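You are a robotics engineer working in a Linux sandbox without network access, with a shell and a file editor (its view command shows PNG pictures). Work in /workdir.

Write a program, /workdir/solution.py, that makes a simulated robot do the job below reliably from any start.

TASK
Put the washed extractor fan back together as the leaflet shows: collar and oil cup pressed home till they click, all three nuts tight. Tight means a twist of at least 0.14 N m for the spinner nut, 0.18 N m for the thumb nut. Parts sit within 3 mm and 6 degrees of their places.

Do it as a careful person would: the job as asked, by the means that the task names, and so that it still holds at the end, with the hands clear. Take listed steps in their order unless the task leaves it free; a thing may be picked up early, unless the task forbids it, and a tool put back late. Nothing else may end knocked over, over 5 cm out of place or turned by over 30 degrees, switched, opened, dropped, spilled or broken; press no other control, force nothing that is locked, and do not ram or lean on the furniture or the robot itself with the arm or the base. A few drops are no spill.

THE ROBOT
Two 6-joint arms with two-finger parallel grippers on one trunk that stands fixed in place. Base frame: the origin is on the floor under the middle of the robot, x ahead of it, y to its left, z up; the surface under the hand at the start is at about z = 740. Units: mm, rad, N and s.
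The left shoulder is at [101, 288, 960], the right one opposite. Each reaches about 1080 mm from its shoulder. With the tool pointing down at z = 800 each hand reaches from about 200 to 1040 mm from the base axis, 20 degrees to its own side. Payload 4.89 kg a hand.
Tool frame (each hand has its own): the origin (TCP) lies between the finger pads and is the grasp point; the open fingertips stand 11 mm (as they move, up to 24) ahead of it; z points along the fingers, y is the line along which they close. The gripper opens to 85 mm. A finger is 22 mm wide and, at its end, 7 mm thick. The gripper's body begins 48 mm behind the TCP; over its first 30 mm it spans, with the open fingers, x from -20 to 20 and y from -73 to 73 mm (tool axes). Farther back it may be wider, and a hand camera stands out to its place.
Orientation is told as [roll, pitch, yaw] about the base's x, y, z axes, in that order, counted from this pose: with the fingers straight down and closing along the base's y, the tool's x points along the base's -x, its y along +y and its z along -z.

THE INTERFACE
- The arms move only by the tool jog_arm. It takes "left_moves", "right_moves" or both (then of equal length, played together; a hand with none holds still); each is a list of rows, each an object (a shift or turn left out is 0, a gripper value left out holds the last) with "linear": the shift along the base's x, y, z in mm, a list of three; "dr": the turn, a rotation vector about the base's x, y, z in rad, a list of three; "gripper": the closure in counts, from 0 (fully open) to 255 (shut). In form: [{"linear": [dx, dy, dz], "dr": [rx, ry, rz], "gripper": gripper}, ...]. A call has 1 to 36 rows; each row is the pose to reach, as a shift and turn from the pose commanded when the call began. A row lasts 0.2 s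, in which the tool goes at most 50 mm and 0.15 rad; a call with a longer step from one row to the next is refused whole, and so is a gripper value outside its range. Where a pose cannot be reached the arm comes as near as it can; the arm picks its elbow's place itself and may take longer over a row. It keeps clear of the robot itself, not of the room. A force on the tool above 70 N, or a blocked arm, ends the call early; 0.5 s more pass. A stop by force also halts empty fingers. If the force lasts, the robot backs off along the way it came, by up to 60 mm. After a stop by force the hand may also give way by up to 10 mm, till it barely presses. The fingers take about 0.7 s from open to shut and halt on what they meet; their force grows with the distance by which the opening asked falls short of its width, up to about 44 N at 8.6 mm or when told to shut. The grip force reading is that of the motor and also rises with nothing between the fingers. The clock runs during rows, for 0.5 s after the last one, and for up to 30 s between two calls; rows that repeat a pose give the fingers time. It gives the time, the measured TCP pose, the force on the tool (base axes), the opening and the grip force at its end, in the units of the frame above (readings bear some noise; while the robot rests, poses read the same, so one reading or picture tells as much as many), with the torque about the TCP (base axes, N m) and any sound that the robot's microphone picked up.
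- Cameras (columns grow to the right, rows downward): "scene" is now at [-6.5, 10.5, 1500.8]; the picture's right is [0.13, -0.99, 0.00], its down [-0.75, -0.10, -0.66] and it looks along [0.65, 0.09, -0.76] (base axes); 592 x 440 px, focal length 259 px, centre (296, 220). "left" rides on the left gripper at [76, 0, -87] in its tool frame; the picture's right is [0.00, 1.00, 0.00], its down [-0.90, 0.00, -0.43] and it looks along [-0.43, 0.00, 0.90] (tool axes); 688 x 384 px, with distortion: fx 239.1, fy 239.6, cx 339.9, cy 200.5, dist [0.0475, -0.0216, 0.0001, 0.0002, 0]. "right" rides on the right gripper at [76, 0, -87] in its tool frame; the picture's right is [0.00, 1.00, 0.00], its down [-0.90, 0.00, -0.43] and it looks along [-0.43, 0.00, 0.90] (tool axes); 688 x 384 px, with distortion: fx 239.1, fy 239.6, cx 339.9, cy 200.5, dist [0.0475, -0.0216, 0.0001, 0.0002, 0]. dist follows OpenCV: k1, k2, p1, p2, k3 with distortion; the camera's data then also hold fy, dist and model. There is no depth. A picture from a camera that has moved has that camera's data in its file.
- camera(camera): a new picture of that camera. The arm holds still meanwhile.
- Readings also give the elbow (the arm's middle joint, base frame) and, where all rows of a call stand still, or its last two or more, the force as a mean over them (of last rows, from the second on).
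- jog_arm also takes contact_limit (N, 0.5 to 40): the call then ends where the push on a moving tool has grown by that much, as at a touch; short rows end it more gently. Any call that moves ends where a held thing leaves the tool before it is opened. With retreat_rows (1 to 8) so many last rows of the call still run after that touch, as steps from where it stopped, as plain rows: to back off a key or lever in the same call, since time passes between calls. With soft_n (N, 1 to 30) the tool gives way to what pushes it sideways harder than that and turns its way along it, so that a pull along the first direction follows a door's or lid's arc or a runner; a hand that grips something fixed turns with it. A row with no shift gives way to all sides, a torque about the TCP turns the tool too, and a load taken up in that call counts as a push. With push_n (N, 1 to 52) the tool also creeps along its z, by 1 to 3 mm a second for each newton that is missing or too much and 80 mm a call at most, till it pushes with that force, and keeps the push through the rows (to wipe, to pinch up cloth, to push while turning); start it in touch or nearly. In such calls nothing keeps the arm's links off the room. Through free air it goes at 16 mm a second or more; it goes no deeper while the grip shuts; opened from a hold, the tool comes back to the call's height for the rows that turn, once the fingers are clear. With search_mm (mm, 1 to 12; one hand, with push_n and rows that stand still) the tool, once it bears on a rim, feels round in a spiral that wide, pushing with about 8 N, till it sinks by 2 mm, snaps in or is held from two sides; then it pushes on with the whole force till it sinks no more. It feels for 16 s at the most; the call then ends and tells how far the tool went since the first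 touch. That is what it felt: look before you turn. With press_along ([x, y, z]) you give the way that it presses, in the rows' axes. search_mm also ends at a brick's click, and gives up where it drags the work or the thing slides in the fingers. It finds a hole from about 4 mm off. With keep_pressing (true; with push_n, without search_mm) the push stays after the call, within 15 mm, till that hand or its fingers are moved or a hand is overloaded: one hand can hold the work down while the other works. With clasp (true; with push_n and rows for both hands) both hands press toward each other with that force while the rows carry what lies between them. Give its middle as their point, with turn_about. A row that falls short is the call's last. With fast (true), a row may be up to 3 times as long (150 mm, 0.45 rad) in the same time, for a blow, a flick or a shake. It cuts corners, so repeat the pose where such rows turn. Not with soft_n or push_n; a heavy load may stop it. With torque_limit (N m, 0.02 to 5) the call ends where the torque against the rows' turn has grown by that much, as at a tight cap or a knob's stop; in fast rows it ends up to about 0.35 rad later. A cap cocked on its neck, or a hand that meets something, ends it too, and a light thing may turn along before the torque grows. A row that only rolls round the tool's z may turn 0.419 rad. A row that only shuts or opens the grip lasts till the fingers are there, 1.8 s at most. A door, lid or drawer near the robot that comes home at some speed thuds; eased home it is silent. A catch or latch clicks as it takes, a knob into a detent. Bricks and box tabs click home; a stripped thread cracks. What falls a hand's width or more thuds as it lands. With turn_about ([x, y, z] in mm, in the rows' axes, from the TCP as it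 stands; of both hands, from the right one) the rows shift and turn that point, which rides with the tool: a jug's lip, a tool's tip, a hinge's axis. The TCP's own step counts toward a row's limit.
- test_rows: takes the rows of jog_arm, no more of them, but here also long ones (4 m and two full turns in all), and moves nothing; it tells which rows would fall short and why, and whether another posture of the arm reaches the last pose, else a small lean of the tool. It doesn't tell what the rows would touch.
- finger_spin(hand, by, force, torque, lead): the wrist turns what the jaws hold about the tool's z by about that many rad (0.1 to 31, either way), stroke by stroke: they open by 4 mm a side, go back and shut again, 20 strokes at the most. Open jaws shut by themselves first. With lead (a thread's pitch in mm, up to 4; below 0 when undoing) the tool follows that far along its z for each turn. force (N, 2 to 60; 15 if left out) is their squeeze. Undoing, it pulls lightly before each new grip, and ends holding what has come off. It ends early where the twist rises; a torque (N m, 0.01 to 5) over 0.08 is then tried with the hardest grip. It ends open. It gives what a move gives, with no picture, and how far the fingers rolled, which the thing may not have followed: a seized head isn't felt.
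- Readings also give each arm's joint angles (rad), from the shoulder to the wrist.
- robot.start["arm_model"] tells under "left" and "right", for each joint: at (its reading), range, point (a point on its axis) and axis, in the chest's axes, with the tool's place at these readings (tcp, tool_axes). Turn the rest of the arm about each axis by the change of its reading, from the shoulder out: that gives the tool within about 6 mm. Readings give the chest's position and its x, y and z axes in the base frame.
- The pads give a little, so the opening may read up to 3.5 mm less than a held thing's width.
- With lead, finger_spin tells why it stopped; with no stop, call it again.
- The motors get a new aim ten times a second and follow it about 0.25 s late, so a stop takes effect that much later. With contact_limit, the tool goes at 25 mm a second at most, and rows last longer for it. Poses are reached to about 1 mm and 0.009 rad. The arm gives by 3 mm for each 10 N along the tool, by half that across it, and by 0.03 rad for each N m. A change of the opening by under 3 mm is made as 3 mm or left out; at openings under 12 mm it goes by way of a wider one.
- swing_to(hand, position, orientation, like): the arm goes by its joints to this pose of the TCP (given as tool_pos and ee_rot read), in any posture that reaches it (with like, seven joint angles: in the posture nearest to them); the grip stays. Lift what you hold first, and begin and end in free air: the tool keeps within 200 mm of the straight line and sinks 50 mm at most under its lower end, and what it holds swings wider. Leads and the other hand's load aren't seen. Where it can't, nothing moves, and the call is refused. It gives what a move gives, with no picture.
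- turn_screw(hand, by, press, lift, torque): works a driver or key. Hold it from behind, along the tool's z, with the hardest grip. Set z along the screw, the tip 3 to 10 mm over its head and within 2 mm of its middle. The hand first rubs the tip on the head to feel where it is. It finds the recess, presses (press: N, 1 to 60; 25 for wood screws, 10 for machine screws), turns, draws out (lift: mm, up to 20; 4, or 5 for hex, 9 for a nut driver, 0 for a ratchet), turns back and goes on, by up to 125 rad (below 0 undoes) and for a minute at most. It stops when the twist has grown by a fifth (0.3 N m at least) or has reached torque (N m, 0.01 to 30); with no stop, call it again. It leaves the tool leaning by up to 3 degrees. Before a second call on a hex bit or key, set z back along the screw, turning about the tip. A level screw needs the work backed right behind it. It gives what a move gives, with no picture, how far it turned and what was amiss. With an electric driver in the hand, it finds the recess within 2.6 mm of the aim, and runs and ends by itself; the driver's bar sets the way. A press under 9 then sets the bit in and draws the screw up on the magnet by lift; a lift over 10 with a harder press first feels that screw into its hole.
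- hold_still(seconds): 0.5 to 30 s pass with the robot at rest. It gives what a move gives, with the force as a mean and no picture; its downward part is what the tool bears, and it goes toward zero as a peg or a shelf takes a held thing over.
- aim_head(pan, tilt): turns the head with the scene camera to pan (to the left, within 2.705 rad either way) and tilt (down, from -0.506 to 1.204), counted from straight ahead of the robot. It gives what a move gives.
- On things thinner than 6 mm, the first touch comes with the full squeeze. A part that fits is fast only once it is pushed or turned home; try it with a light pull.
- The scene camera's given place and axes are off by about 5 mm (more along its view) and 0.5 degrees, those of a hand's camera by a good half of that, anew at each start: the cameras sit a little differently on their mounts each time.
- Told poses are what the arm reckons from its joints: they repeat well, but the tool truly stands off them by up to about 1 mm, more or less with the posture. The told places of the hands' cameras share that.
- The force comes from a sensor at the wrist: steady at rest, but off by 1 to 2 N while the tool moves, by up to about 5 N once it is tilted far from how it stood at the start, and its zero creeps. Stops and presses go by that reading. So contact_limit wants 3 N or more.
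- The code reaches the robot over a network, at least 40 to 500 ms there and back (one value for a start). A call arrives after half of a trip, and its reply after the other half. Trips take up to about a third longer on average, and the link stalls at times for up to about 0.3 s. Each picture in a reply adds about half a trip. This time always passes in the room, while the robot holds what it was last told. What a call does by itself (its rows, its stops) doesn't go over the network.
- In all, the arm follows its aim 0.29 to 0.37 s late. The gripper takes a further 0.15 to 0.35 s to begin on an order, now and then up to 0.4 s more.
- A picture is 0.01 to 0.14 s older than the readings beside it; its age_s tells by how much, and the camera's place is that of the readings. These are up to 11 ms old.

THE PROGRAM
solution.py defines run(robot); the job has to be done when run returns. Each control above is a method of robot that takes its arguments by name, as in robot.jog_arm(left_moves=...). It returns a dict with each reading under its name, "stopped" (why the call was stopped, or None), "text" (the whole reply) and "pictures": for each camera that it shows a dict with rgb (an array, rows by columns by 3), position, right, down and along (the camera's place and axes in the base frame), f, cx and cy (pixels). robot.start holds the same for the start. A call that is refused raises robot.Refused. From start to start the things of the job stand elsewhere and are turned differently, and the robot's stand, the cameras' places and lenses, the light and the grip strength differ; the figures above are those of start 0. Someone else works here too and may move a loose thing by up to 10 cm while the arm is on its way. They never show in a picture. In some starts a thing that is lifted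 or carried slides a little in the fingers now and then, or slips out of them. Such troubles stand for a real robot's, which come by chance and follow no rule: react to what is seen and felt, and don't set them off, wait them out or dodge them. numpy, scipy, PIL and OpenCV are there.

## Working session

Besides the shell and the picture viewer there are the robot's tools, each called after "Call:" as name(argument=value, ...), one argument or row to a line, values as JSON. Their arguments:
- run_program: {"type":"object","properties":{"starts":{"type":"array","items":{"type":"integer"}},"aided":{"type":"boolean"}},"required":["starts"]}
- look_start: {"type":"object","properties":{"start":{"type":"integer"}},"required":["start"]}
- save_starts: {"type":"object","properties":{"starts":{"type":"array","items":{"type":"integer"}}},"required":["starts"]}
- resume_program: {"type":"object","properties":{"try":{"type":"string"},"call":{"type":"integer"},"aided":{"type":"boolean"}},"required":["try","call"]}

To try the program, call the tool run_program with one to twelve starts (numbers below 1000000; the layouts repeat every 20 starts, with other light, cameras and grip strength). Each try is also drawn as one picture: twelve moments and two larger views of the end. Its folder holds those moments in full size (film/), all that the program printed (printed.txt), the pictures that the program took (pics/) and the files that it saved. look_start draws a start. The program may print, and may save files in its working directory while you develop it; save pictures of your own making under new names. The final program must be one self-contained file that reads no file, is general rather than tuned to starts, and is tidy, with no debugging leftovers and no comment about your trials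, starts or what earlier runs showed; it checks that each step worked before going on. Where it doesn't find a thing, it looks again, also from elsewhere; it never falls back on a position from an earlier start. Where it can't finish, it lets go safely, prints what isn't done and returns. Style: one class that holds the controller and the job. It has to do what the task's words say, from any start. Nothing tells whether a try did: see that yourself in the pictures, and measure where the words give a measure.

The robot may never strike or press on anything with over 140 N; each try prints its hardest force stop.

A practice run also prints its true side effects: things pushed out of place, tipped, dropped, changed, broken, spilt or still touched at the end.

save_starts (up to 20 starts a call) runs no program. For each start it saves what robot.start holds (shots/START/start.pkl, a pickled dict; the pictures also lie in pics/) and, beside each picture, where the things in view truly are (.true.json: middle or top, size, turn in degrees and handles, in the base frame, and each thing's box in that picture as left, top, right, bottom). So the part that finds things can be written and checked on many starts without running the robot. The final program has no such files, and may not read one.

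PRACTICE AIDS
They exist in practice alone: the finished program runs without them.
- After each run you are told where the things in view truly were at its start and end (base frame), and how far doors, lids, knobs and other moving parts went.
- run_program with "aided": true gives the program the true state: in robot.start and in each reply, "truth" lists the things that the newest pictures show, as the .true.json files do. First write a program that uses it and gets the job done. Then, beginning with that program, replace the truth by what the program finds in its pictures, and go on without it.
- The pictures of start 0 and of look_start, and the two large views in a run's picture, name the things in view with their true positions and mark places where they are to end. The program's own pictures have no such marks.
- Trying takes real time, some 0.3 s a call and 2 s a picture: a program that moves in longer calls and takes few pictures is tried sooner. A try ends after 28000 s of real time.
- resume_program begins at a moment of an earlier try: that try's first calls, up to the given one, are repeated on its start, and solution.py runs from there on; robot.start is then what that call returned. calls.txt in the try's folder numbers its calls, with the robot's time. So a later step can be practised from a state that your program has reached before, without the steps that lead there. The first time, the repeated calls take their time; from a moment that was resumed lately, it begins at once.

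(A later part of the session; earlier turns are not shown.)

View /tmp/a.png

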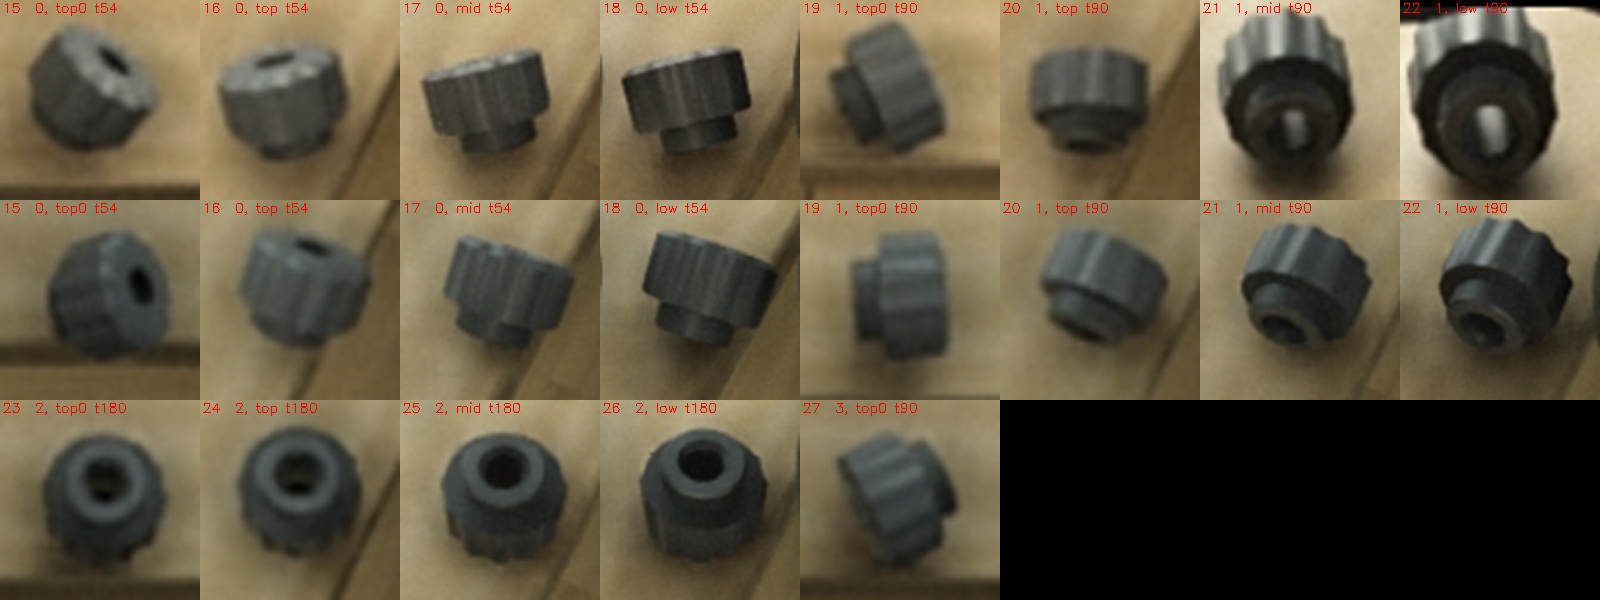

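```bash
cd /workdir/dev; ls; cat build.sh; wc -l src/*; cat src/a_head.py src/b_vision.py
```

```text
base.py
build.sh
cal.pk
crop.py
e1.py
e10.py
e2.py
e3.py
e4.py
e5.py
e6.py
e7.py
e8.py
e9.py
fit0.py
gg.py
m1.pkl
m1.py
m2.py
mont.py
mont2.py
neg.py
off.py
sc1.py
sc2.py
sc3.py
src
src_v1
src_v2
st1.py
st2.py
t1.py
t10.py
t11.py
t12.py
t13.py
t14.py
t2.py
t3.py
t4.py
t5.py
t6.py
t7.py
t8.py
t9.py
vis.py
wrap.py
#!/bin/bash
# build.sh [dev [scenario]]
cd /workdir/dev
python - "$@" <<'P'
import sys,glob
s='\n'.join(open(f).read() for f in sorted(glob.glob('src/*.py')))
if len(sys.argv)>1: s+=open('wrap.py').read()
if len(sys.argv)>2: s+='\n'+open(sys.argv[2]).read()
compile(s,'solution.py','exec');open('../solution.py','w').write(s)
P
   66 src/a_head.py
  291 src/b_vision.py
  102 src/c_arms.py
  133 src/d_find.py
  255 src/e_job.py
  847 total
"""Puts the washed extractor fan back together in the leaflet's order.

Collar, propeller and spinner nut go on the shaft, the oil cup into its ring, the guard over
the two studs and the thumb nuts onto them. Things are found by fitting their outlines to the
pictures of the hand cameras. A pose is [x, y, z, yaw] of the middle of a thing's underside,
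in mm and rad.
"""
import re
from types import SimpleNamespace

import cv2
import numpy as np
from scipy.ndimage import gaussian_filter1d
from scipy.optimize import least_squares
from scipy.spatial.transform import Rotation

TABLE = 740.0
WORK_AREA = np.array([[230.0, -520.0], [930.0, 520.0]])

FRAME_HALF = 110.0
FRAME_HEIGHT = 60.0
FRAME_HOLE = 78.0
SHAFT_PLACE = np.array([0.0, 0.0])
RING_PLACE = np.array([87.0, -87.0])
STUD_PLACE = np.array([90.0, 90.0])
GUARD_RINGS = ((36.0, 50.0), (50.8, 47.8), (65.8, 44.8))
TIERS = {'guard': ((24, 68), (68, 53), (79, 42), (88, 25)), 'propeller': ((20, 32), (73, 19))}
NUT_FLUTES = 13
THREAD_PITCH = 1.25
LEAST_ROLL = 20.0

# The hand camera in the frame of a tool that points down at yaw 0: its place, and its right, down and along.
CAMERA_PLACE = np.array([-76.0, 0.0, 87.0])
CAMERA_AXES = np.array([[0.0, 1.0, 0.0], [0.9026, 0.0, 0.4305], [0.4305, 0.0, -0.9026]]).T
UP = np.array([0.0, 0.0, 1.0])

SIDES = {'left': 1.0, 'right': -1.0}
TRAVEL_HEIGHT = TABLE + 170.0
SURVEY_HEIGHT = TABLE + 340.0
SURVEY_SPOTS = (((420.0, 230.0), (680.0, 230.0)),
                ((520.0, 330.0), (740.0, 170.0)),
                ((340.0, 170.0), (600.0, 170.0), (760.0, 340.0)))
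PARKING = (480.0, 520.0)
HANDOVER = np.array([420.0, 0.0])


class FanAssembler:
    """The controller of both arms and the job itself. A step that goes wrong raises RuntimeError."""

    def __init__(self, robot):
        self.robot = robot
        self.state = robot.start
        self.hand = 'left'
        self.wood = {}
        self.mount = {hand: np.zeros(6) for hand in SIDES}
        self.offset = {hand: np.zeros(3) for hand in SIDES}
        self.calibrated = set()
        self.surveys = 0
        self.frame_pose = None
        self.not_collar = []
        self.mounted = []
        self.origin = None
        self.origin_yaw = 0.0
        self.clicked = False
        self.rolled = 0.0
        self.describe()
    # ------------------------------------------------------------------ shapes

    @staticmethod
    def rim(radius, z, count, cap=0, centre=(0.0, 0.0), arc=(0.0, 2 * np.pi), wire=False):
        """Outline rows of a level circle: point, tangent, the normals of its two faces, wire flag.

        With cap 1 or -1 it is the top or bottom rim of a cylinder and counts only where it is a silhouette.
        """
        angle = arc[0] + (np.arange(count) + 0.5) / count * (arc[1] - arc[0])
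        out = np.column_stack([np.cos(angle), np.sin(angle), np.zeros(count)])
        up = np.tile(UP, (count, 1))
        faces = (cap * up, out) if cap else (up, -up)
        return np.hstack([[*centre, z] + radius * out, np.cross(up, out), *faces, np.full((count, 1), wire)])

    @staticmethod
    def bar(start, end, count, faces=(UP, -UP), wire=False):
        """Outline rows of a straight edge."""
        start, way = np.array(start, float), np.subtract(end, start)
        points = start + way * (np.arange(count)[:, None] + 0.5) / count
        return np.hstack([points, np.tile([*way / np.linalg.norm(way), *faces[0], *faces[1], wire], (count, 1))])

    @staticmethod
    def heading(yaw):
        return np.array([np.cos(yaw), np.sin(yaw), 0.0])

    @staticmethod
    def turned(xy, yaw):
        cos, sin = np.cos(yaw), np.sin(yaw)
        return np.asarray(xy) @ np.array([[cos, sin], [-sin, cos]])

    def cylinder(self, top, foot, height):
        rows = [self.rim(top, height, 32, cap=1), self.rim(foot, 0.0, 32, cap=-1)]
        half = np.pi / 16
        for yaw in np.arange(16) * 2 * half:
            out, faces = self.heading(yaw), (self.heading(yaw - half), self.heading(yaw + half))
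            rows.append(self.bar(foot * out, top * out + height * UP, round(height / 8), faces))
        return np.vstack(rows)

    def frame_outline(self):
        corners = [[*self.turned([FRAME_HALF, FRAME_HALF], k * np.pi / 2), FRAME_HEIGHT] for k in range(5)]
        return np.vstack([self.bar(corners[k], corners[k + 1], 30) for k in range(4)])

    def guard_ribs(self):
        ways = [self.heading(k * np.pi / 8) for k in range(16)]
        return np.vstack([self.bar(r * way + z * UP, (r + 8) * way + (z - 1.4) * UP, 2, wire=True)
                          for way in ways for r, z in ((39.5, 49.4), (54.5, 46.8))])

    def guard_lugs(self):
        rows = []
        for yaw in (np.pi / 4, 5 * np.pi / 4):
            way, side = self.heading(yaw), self.heading(yaw + np.pi / 2)
            hole = np.linalg.norm(STUD_PLACE) * way[:2]
            rows += [self.rim(12.8, 4.0, 16, centre=hole, arc=(yaw - 2.0, yaw + 2.0)), self.rim(4.2, 4.0, 10, centre=hole)]
            rows += [self.bar(94 * way + s * side + 4 * UP, 114 * way + s * side + 4 * UP, 4) for s in (-9.0, 9.0)]
        return np.vstack(rows)

    def describe(self):
        """The things of the job.

        Each has an outline, spots on top that show its colour, and a size. A part also has the width at
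        which it is gripped and the height of the fingertips on it. mouth, caught and seat are heights of its
        underside over the table: at the tip of its pin or ring, once it is surely on, and when it is home.
        A push fit has the force that presses it home and the span of the fingers that do; a nut has its twist.
        """
        rim, cylinder = self.rim, self.cylinder

        def thing(name, colour, spots, outline, **sizes):
            return SimpleNamespace(name=name, colour=colour, spots=np.vstack(spots)[:, :3], outline=np.vstack(outline),
                                   guesses=[], **{'bore': 0, 'press': 0, 'twist': 0, **sizes})

        self.frame = thing(
            'frame', 'pale', [rim(94.0, 60.0, 12)], [rim(FRAME_HOLE, 60.0, 60)], radius=FRAME_HALF)
        self.collar = thing(
            'collar', 'dark', [rim(9.0, 12.0, 6)], [cylinder(13.9, 13.6, 12.0), rim(4.9, 12.0, 8)],
            radius=14.0, height=12.0, bore=4.9, width=27.5, tips=3.0, mouth=89.0, caught=42.0, seat=34.0,
            press=32, span=15.0)
        self.propeller = thing(
            'propeller', 'orange', [rim(12.0, 32.0, 8), rim(57.0, 10.0, 22)], [rim(19.8, 32.0, 32), rim(3.9, 32.0, 16)],
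            radius=73.0, height=32.0, width=39.5, tips=20.5, mouth=89.0, caught=52.0, seat=46.0)
        self.spinner = thing(
            'spinner nut', 'pale', [rim(8.0, 24.0, 6)], [cylinder(16.6, 16.4, 21.0)],
            radius=16.5, height=25.0, width=33.0, tips=6.0, mouth=89.0, caught=87.5, seat=78.0, twist=0.21)
        self.cup = thing(
            'oil cup', 'teal', [rim(9.0, 30.0, 6)], [cylinder(14.8, 14.2, 30.0), rim(12.6, 30.0, 40)],
            radius=15.0, height=30.0, width=29.5, tips=14.0, mouth=68.0, caught=65.5, seat=60.0,
            press=22, span=20.0)
        self.guard = thing(
            'guard', 'pale', [rim(12.0, 67.0, 6)],
            [rim(21.9, 66.0, 24, cap=1)] + [rim(radius, z, 32, wire=True) for radius, z in GUARD_RINGS],
            radius=88.0, height=68.0, width=43.5, tips=56.0, mouth=78.5, caught=67.0, seat=60.0)
        self.thumb_nut = thing(
            'thumb nut', 'dark', [rim(9.0, 20.0, 6)], [cylinder(13.3, 11.6, 19.0), rim(4.3, 20.0, 12)],
            radius=13.5, height=20.0, bore=4.3, width=27.0, tips=4.0, mouth=78.5, caught=75.5, seat=64.5, twist=0.27)
        self.frame_edges = self.frame_outline()
        self.guard_details = np.vstack([self.guard_ribs(), self.guard_lugs()])
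        self.parts = [self.collar, self.propeller, self.spinner, self.cup, self.guard, self.thumb_nut]

    # ------------------------------------------------------------------ pictures

    def look(self):
        """Takes a picture with the hand's camera and prepares it for matching."""
        hand = self.hand
        picture = self.robot.camera(camera=hand)['pictures'][hand]
        left, _, right = np.linalg.svd(np.array([picture['right'], picture['down'], picture['along']]).T)
        axes, eye = left @ right, np.array(picture['position'], float)
        tool = axes @ CAMERA_AXES.T
        image = np.log(picture['rgb'].astype(np.float32) + 12)
        smooth = cv2.GaussianBlur(image, (0, 0), 0.8)
        down, across = np.gradient(smooth, axis=(0, 1))
        wires = smooth[..., 2] - cv2.GaussianBlur(image[..., 2], (0, 0), 3.0)
        edges = np.dstack([(across * across).sum(2), (across * down).sum(2), (down * down).sum(2), wires])
        view = SimpleNamespace(
            hand=hand, eye=eye, axes=axes, tool=tool, tcp=eye - tool @ CAMERA_PLACE, image=image, smooth=smooth,
            edges=edges, focal=np.array([picture['f'], picture.get('fy', picture['f'])]),
            middle=np.array([picture['cx'], picture['cy']]) - 0.5, lens=picture.get('dist', [0.0] * 5),
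            opening=self.reading('grip_width'))
        self.offset[hand] = view.tcp - self.reading('tool_pos')
        if hand not in self.wood:
            points = self.grid(WORK_AREA.mean(0), 300.0, 10.0, TABLE)[:, :3]
            self.wood[hand] = np.median(self.sample(smooth, self.project(view, points))[self.in_sight(view, points)], 0)
        return view

    def camera_pose(self, view, mount=None):
        """Place and axes of the camera, corrected for how it really sits on the hand."""
        mount = self.mount[view.hand] if mount is None else mount
        return view.eye + view.axes @ mount[:3], view.axes @ Rotation.from_rotvec(mount[3:]).as_matrix()

    def project(self, view, points, mount=None):
        eye, axes = self.camera_pose(view, mount)
        local = (points - eye) @ axes
        flat = local[..., :2] / np.maximum(local[..., 2:], 1.0)
        square = np.minimum((flat * flat).sum(-1, keepdims=True), 3.0)
        k1, k2, _, _, k3 = view.lens
        return flat * (1 + square * (k1 + square * (k2 + square * k3))) * view.focal + view.middle

    @staticmethod
    def sample(image, pixels):
        flat = pixels.reshape(-1, 1, 2).astype(np.float32)
        parts = [cv2.remap(image, flat[i:i + 30000], None, cv2.INTER_LINEAR) for i in range(0, len(flat), 30000)]
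        return np.vstack(parts).reshape(*pixels.shape[:-1], -1)

    def in_sight(self, view, points):
        """Which points are in the picture and hidden neither by the fingers nor by the frame."""
        pixels = self.project(view, points)
        seen = ((pixels > 4) & (pixels < np.array(view.image.shape[1::-1]) - 5)).all(-1)
        ray = (points - view.eye) @ view.tool
        tips = -self.tip_lead(view.opening)
        for x in (-12.0, 12.0):
            share = (x - CAMERA_PLACE[0]) / np.maximum(ray[..., 0], 1e-6)
            side, rise = np.abs(ray[..., 1]) * share, CAMERA_PLACE[2] + ray[..., 2] * share - tips
            finger = (side > view.opening / 2 - 2) & (side < view.opening / 2 + 12 + 0.8 * rise)
            seen &= (share > 1) | (rise < -3) | ~(finger | (rise > 55))
        if self.frame_pose is not None:
            below = self.frame_pose[2] + FRAME_HEIGHT - 1 - points[..., 2:]
            crossing = points + (view.eye - points) * below / (view.eye[2] - points[..., 2:])
            seen &= (below[..., 0] < 0) | ~self.on_deck(crossing, 2.0)
        return seen

    def on_deck(self, points, margin):
        """Which points lie straight over or under the frame's top face."""
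        local = self.turned(points[..., :2] - self.frame_pose[:2], -self.frame_pose[3])
        return (np.abs(local).max(-1) < FRAME_HALF + margin) & (np.linalg.norm(local, axis=-1) > FRAME_HOLE - margin)

    # ------------------------------------------------------------------ matching

    @staticmethod
    def grid(centre, span, step, z):
        """Poses on a square grid about a centre."""
        steps = np.arange(-int(span / step), int(span / step) + 1) * step
        poses = np.zeros((len(steps) ** 2, 4))
        poses[:, :2] = np.stack(np.meshgrid(steps, steps), -1).reshape(-1, 2) + centre[:2]
        poses[:, 2] = z
        return poses

    @staticmethod
    def yawed(pose, yaws):
        poses = np.tile(pose, (len(yaws), 1))
        poses[:, 3] = yaws
        return poses

    @staticmethod
    def placed(vectors, poses):
        """Vectors of a thing's own frame, turned as each of the poses is."""
        return vectors @ Rotation.from_rotvec(poses[:, 3:] * UP).as_matrix().transpose(0, 2, 1)

    def trace(self, view, outline, poses):
        """Pixels, their normals and their visibility for an outline at each of the poses."""
        points, tangents, face, other = (self.placed(outline[:, i:i + 3], poses) for i in (0, 3, 6, 9))
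        points = points + poses[:, None, :3]
        sight = points - view.eye
        seen = self.in_sight(view, points) & ((face * sight).sum(-1) * (other * sight).sum(-1) < 0)
        pixels = self.project(view, points)
        along = self.project(view, points + 0.5 * tangents) - pixels
        along /= np.linalg.norm(along, axis=-1, keepdims=True) + 1e-9
        return pixels, along[..., ::-1] * [1, -1], seen

    def match(self, views, outline, poses):
        """How well the pictures bear out an outline at each pose: about 0 for not at all, up to 1."""
        total, count = np.zeros(len(poses)), np.zeros(len(poses))
        for view in views:
            for start in range(0, len(poses), 1000):
                some = slice(start, start + 1000)
                pixels, normals, seen = self.trace(view, outline, poses[some])
                xx, xy, yy, wires = np.moveaxis(self.sample(view.edges, pixels), -1, 0)
                nx, ny = np.moveaxis(normals, -1, 0)
                across = nx * nx * xx + 2 * nx * ny * xy + ny * ny * yy
                edge = np.tanh(np.sqrt(np.abs(across)) / 0.08) - np.tanh(np.sqrt(np.abs(xx + yy - across)) / 0.16)
                total[some] += (np.where(outline[:, 12] > 0, np.tanh(wires / 0.06), edge) * seen).sum(1)
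                count[some] += seen.sum(1)
        return total / np.maximum(count + 4, 0.35 * len(outline))

    def colour_share(self, views, thing, poses):
        """The share of a thing's spots that show its colour, judged against the table's wood."""
        hits, count = np.zeros(len(poses)), np.zeros(len(poses))
        points = self.placed(thing.spots, poses) + poses[:, None, :3]
        for view in views:
            seen = self.in_sight(view, points)
            red, green, blue = np.moveaxis(self.sample(view.smooth, self.project(view, points)) - self.wood[view.hand], -1, 0)
            fits = {'pale': (blue - red > 0.1) & (blue > 0.05),
                    'dark': (blue - red > 0.08) & (red < -0.2) & (green - red < 0.35),
                    'teal': green - red > 0.35,
                    'orange': red - blue > 0.35}[thing.colour]
            hits += (fits & seen).sum(1)
            count += seen.sum(1)
        return hits / np.maximum(count, 0.6 * len(thing.spots))

    def round_top(self, view, part, poses, radius, count):
        """The brightness round a circle on a part's top, for each of the upright poses."""
        points = poses[:, None, :3] + self.rim(radius, part.height, count)[:, :3]
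        return self.sample(view.smooth, self.project(view, points)).mean(-1)

    def is_fluted(self, view, part, pose):
        """Whether a top, seen from close by, shows the flutes of a thumb nut."""
        ring = np.mean([self.round_top(view, part, pose[None], radius, 96)[0] for radius in (7, 8, 9, 10)], 0)
        return abs(np.fft.rfft(ring)[NUT_FLUTES]) / 48 > 0.013

    def search(self, views, thing, poses):
        """The best separate places for a thing among the poses, as (score, pose), best first."""
        share = self.colour_share(views, thing, poses)
        poses, share = poses[share > 0.55], share[share > 0.55]
        if not len(poses):
            return []
        scores = self.match(views, thing.outline, poses) * share
        found = []
        while len(found) < 5 and scores.max() > 0.1:
            best = scores.argmax()
            found.append((scores[best], poses[best]))
            scores[np.linalg.norm(poses[:, :2] - poses[best, :2], axis=1) < 1.5 * min(thing.radius, 40)] = 0
        return found

    def nearest_edges(self, view, outline, pose, reach):
        """For the visible outline points, the strongest edge or wire within reach pixels across them."""
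        pixels, normals, seen = (a[0] for a in self.trace(view, outline, pose[None]))
        steps = np.arange(-reach - 3, reach + 3.01, 0.25)
        line = pixels[:, None] + normals[:, None] * steps[:, None]
        along = normals[:, None, ::-1] * [1, -1]
        profile = sum(self.sample(np.exp(view.image / 2), line + k * along) for k in (-1, 0, 1)) / 3
        profile /= profile.mean((1, 2), keepdims=True) + 1e-6
        edge = 8 * np.linalg.norm(gaussian_filter1d(profile, 2.4, axis=1, order=1), axis=2)
        wire = -60 * gaussian_filter1d(profile[..., 2], 6.0, axis=1, order=2)
        strength = np.where(outline[:, 12:] > 0, wire, edge)
        peak = strength[:, 12:-12].argmax(1) + 12
        before, at, after = (strength[np.arange(len(peak)), peak + k] for k in (-1, 0, 1))
        shift = steps[peak] + 0.125 * (before - after) / np.minimum(before - 2 * at + after, -1e-9)
        good = seen & (at >= before) & (at >= after) & (at > 0.02)
        return outline[good, :3], (pixels + normals * shift[:, None])[good], normals[good]

    def fit(self, views, outline, pose, spread, reaches=(3.0, 2.0, 1.5), calibrate=False):
        """Refines a pose on the edges; spread is how far each of its values may be off (0 holds it).

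        With calibrate the camera's seat on the hand is fitted too.
        """
        hand = views[0].hand
        spread = np.r_[spread, np.array([3.0, 3.0, 3.0, 0.006, 0.006, 0.006]) * calibrate]
        prior = np.r_[pose, np.zeros(6) if calibrate else self.mount[hand]]
        free = np.eye(10)[spread > 0] * spread
        change = np.zeros(len(free))

        def misses(change, found):
            state = prior + change @ free
            errors = [0.5 * change]
            for view, (points, pixels, normals) in zip(views, found):
                points = self.placed(points, state[None, :4])[0] + state[:3]
                errors.append(((self.project(view, points, state[4:] if calibrate else None) - pixels) * normals).sum(1))
            return np.concatenate(errors)

        for reach in reaches:
            found = [self.nearest_edges(view, outline, pose, reach) for view in views]
            change = least_squares(misses, change, args=(found,), loss='cauchy', f_scale=reach / 5, max_nfev=25).x
            pose, self.mount[hand] = np.split(prior + change @ free, [4])
        return pose
```

```bash
cd /workdir/dev; cat src/c_arms.py src/d_find.py
```

```text
    # ------------------------------------------------------------------ the hand in use

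    def reading(self, name):
        return self.state[f'{self.hand}_{name}']

    def command(self, name, **arguments):
        """Works a control and listens for catches. Returns why the call stopped, or an empty text."""
        try:
            self.state = getattr(self.robot, name)(**arguments)
        except self.robot.Refused as refusal:
            raise RuntimeError(f'{name} was refused: {refusal}') from refusal
        for sound in re.findall('snap|click|pop', str(self.state.get('heard'))):
            self.clicked = sound != 'pop'
        return self.state.get('stopped') or ''

    def jog(self, rows, **options):
        return self.command('jog_arm', **{f'{self.hand}_moves': rows}, **options)

    def position(self):
        """The TCP as the hand's camera reckons it, so that it agrees with what that camera measures."""
        return self.reading('tool_pos') + self.offset[self.hand]

    def angles(self):
        """Roll, pitch and yaw of the tool, the yaw counted as the wrist is wound."""
        roll, pitch, yaw = self.reading('ee_rot')
        joints = self.reading('joint angles')
        return np.array([roll, pitch, yaw + 2 * np.pi * round((joints[0] - joints[-1] - yaw) / (2 * np.pi))])

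    @staticmethod
    def tip_lead(opening):
        """How far the fingertips stand ahead of the TCP."""
        return 11 + 57 * (np.sqrt(1 - (0.636 - (85 - opening) / 114) ** 2) - 0.772)

    @staticmethod
    def counts(opening):
        return int(round(255 * (1 - opening / 85)))

    def move(self, xy=None, z=None, yaw=None, opening=None, step=35.0, touch=None, pitch=0.0):
        """Moves the tool in a straight line. With touch it ends at that force and says if it did."""
        start, begin = self.position(), self.angles()
        shift = np.r_[start[:2] if xy is None else xy[:2], start[2] if z is None else z] - start
        turn = np.array([0.0, pitch, begin[2] if yaw is None else yaw]) - begin
        count = int(np.clip(np.ceil(max(np.linalg.norm(shift) / step, np.linalg.norm(turn) / 0.14)), 1, 35))
        rows = []
        for share in np.minimum(np.arange(1, count + 2) / count, 1):
            rotation = Rotation.from_euler('xyz', begin + share * turn) * Rotation.from_euler('xyz', begin).inv()
            rows.append({'linear': (share * shift).tolist(), 'dr': rotation.as_rotvec().tolist()})
        if opening is not None:
            rows[0]['gripper'] = self.counts(opening)
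        stopped = self.jog(rows, **({'contact_limit': touch} if touch else {}))
        if stopped and (not touch or 'left the tool' in stopped):
            raise RuntimeError(stopped)
        if not stopped and np.linalg.norm(self.position() - start - shift) > 6:
            raise RuntimeError(f'the {self.hand} hand fell short of its aim')
        return bool(stopped)

    def set_fingers(self, opening):
        self.jog([{'gripper': self.counts(opening)}])

    def push(self, force, rows=12, **options):
        self.jog([{'linear': [0.0, 0.0, 0.0]}] * rows, push_n=force, **options)

    def ease_off(self):
        """Takes the push back, so that the arm does not spring when the fingers open or rise."""
        self.push(2)

    def travel(self, xy, z=TRAVEL_HEIGHT, yaw=0.0, opening=None):
        """Goes up, across and down. Long ways sideways are made on the robot's side, clear of the leaflet."""
        start = self.position()
        if start[2] < min(z, TRAVEL_HEIGHT) - 3:
            self.move(z=min(z, TRAVEL_HEIGHT))
        if abs(self.angles()[2] - yaw) > 2.0:
            self.move(yaw=(self.angles()[2] + yaw) / 2)
        high = max(z, min(start[2], TRAVEL_HEIGHT))
        deep = self.frame_pose is not None and max(start[0], xy[0]) > self.frame_pose[0]
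        if deep and abs(xy[1] - start[1]) > 60 and abs(xy[0] - start[0]) > 30:
            self.move((xy[0], start[1]) if xy[0] < start[0] else (start[0], xy[1]), high)
        self.move(xy, high, yaw, opening)
        if high > z:
            self.move(xy, z)

    def park(self, hand):
        self.hand = hand
        spot = np.multiply(PARKING, [1, SIDES[hand]])
        if np.linalg.norm(self.position()[:2] - spot) > 10:
            self.travel(spot, TRAVEL_HEIGHT + 90)

    def use(self, hand):
        """Clears the work area for one hand."""
        self.park('left' if hand == 'right' else 'right')
        self.hand = hand

    def reaches(self, hand, pose):
        """Whether a hand can come over a pose and down to it."""
        start = np.array(self.state[f'{hand}_tool_pos'])
        rows = [{'linear': (np.r_[pose[:2], z] - start).tolist()} for z in (TRAVEL_HEIGHT, pose[2] + 18)]
        return 'fall short' not in self.robot.test_rows(**{f'{hand}_moves': rows})['text']

    def hand_for(self, *poses):
        """A hand that reaches all the poses, by preference the one on the side of the first."""
        hands = sorted(SIDES, key=lambda hand: -SIDES[hand] * poses[0][1])
        return next((hand for hand in hands if all(self.reaches(hand, pose) for pose in poses)), None)
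    # ------------------------------------------------------------------ finding things

    def work_grid(self):
        poses = self.grid(WORK_AREA.mean(0), np.ptp(WORK_AREA, axis=0).max() / 2, 2.5, TABLE)
        return poses[((poses[:, :2] > WORK_AREA[0]) & (poses[:, :2] < WORK_AREA[1])).all(1)]

    def overview(self):
        """Pictures of the whole work area from both hands, from other spots each time."""
        views = []
        for hand in SIDES:
            self.park(hand)
        for x, y in SURVEY_SPOTS[self.surveys % len(SURVEY_SPOTS)]:
            for self.hand, side in SIDES.items():
                self.travel((x, side * y), SURVEY_HEIGHT, opening=85)
                views.append(self.look())
        self.surveys += 1
        return views

    def find_frame(self):
        """Finds the frame anywhere on the table and returns the pictures in which it did."""
        known = self.frame_pose
        covered = self.is_mounted(self.guard)
        for _ in SURVEY_SPOTS:
            views = self.overview()
            self.frame_pose = None
            poses = self.work_grid() + [0, 0, covered * FRAME_HEIGHT, 0]
            found = self.search(views, self.guard if covered else self.frame, poses)
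            if found and found[0][0] > 0.35:
                yaws = np.radians(np.arange(-45, 45)) + (0 if known is None else known[3])
                poses = self.yawed(np.r_[found[0][1][:2], TABLE, 0], yaws)
                self.frame_pose = poses[self.match(views, self.frame_edges, poses).argmax()]
                return views
            self.frame_pose = known
        raise RuntimeError('the frame was not found')

    def measure_frame(self, hand):
        """Takes up a hand and measures the frame from above; on a hand's first visit also how its camera sits."""
        first = hand not in self.calibrated
        outline = np.vstack([self.frame_edges] + [self.frame.outline] * (not self.is_mounted(self.guard)))
        for _ in range(2):
            self.use(hand)
            views = []
            for yaw in (-1.1, 1.1, 0.0) if first else (0.0,):
                self.travel(self.frame_pose[:3] - 25 * self.heading(yaw), TRAVEL_HEIGHT + 35, yaw, 85)
                views.append(self.look())
            pose = self.fit(views, outline, self.frame_pose, [10, 10, 0, 0.05], (8.0, 4.0, 2.0, 1.5), first)
            if self.match(views, outline, pose[None])[0] > 0.5:
                if first and not self.is_mounted(self.cup):
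                    ring = np.vstack([self.rim(r, self.cup.mouth, 24, centre=RING_PLACE) for r in (15.7, 19.5)])
                    poses = self.yawed(pose, pose[3] + np.arange(4) * np.pi / 2)
                    pose = poses[self.match(views, ring, poses).argmax()]
                self.frame_pose = pose
                self.calibrated.add(hand)
                return
            if first:
                self.mount[hand] = np.zeros(6)
            self.find_frame()
        raise RuntimeError('the frame could not be measured')

    def is_mounted(self, part):
        return any(done is part for done, _ in self.mounted)

    def home(self, part, place):
        """The pose of a part that is seated at a place of the frame."""
        xy = self.frame_pose[:2] + self.turned(place, self.frame_pose[3])
        return np.r_[xy, TABLE + part.seat, self.frame_pose[3]]

    def resting(self, part, poses):
        """Those of the poses at which a loose part can stand, set on the table or on the frame's top."""
        ground = self.skyline(poses[:, :2], 0.0)
        free = self.skyline(poses[:, :2], 10.0) == ground
        free &= (ground == TABLE) | self.on_deck(poses, 0.0) & (ground == TABLE + FRAME_HEIGHT)
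        for pose in self.not_collar if part is self.collar else ():
            free &= np.linalg.norm(poses[:, :2] - pose[:2], axis=1) > 20
        return np.column_stack([poses[:, :2], ground, poses[:, 3:]])[free]

    def list_guesses(self, views, parts):
        """Notes for each part the places where it may stand, the likeliest first."""
        for part in parts:
            found = self.search(views, part, self.resting(part, self.work_grid()))
            found = [(score, pose) for score, pose in found if score > 0.7 * found[0][0]]
            if part is self.collar:
                found.sort(key=lambda item: self.best_near(views, self.thumb_nut, item[1], 5.0, 2.5)[0] - item[0])
            part.guesses = [pose for _, pose in found]

    def best_near(self, views, part, pose, span, step):
        poses = self.grid(pose, span, step, pose[2])
        poses[:, 3:] = pose[3:]
        scores = self.match(views, part.outline, poses)
        return scores.max(), poses[scores.argmax()]

    def with_lugs(self, view, pose, yaws):
        """The guard's pose with the yaw at which ribs and lugs fit best."""
        poses = self.yawed(pose, yaws)
        return poses[self.match([view], self.guard_details, poses).argmax()]

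    def refine(self, view, part, pose):
        """Measures a part that should be within a few mm of a pose; None if it is not there."""
        if part.bore:
            poses = self.grid(pose, 6.0, 0.2, pose[2])
            inner, outer = (self.round_top(view, part, poses, part.bore + gap, 16) for gap in (-1.0, 1.2))
            best = (outer - inner).mean(1).argmax()
            return poses[best] if np.median(outer[best] - inner[best]) > 0.3 else None
        pose, outline = self.best_near([view], part, pose, 6.0, 0.6)[1], part.outline
        if part is self.guard:
            pose = self.with_lugs(view, pose, pose[3] + np.radians(np.arange(-20, 20.1, 0.5)))
            outline = np.vstack([outline, self.guard_details])
        pose = self.fit([view], outline, pose, [3.0, 3.0, 0.0, 0.03 * (part is self.guard)])
        return pose if self.match([view], outline, pose[None])[0] > 0.28 else None

    def spot(self, part, guess):
        """Looks down on a guess and returns the pose of the part nearest to it, or None."""
        self.travel(guess, opening=part.width + 18)
        view = self.look()
        found = self.search([view], part, self.resting(part, self.grid(guess, 120.0, 1.25, TABLE)))
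        found = [pose for score, pose in found if score > max(0.28, 0.6 * found[0][0])]
        for pose in sorted(found, key=lambda pose: np.linalg.norm(pose[:2] - guess[:2])):
            if part is self.guard:
                pose = self.with_lugs(view, pose, np.radians(np.arange(0, 180, 0.75)))
            pose = self.refine(view, part, pose)
            if pose is not None:
                return pose
        return None

    def seen_on(self, part, place):
        """Looks at a part's pin or ring. Returns the part's pose there, or None if it is not on it."""
        goal = self.home(part, place)
        self.travel(goal, max(goal[2] + part.height + 60, TRAVEL_HEIGHT - 30), opening=part.width + 18)
        view = self.look()
        poses = np.vstack([self.grid(goal, 1.0, 0.5, z) for z in TABLE + np.arange(part.seat, part.caught)])
        scores = self.match([view], part.outline, poses) * (self.colour_share([view], part, poses) > 0.3)
        self.debug = (scores.max(), (poses[scores.argmax()] - goal)[:3], self.match([view], part.outline, poses).max(), self.colour_share([view], part, poses).max())
        return np.r_[goal[:2], poses[scores.argmax(), 2:]] if scores.max() > 0.3 else None
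```

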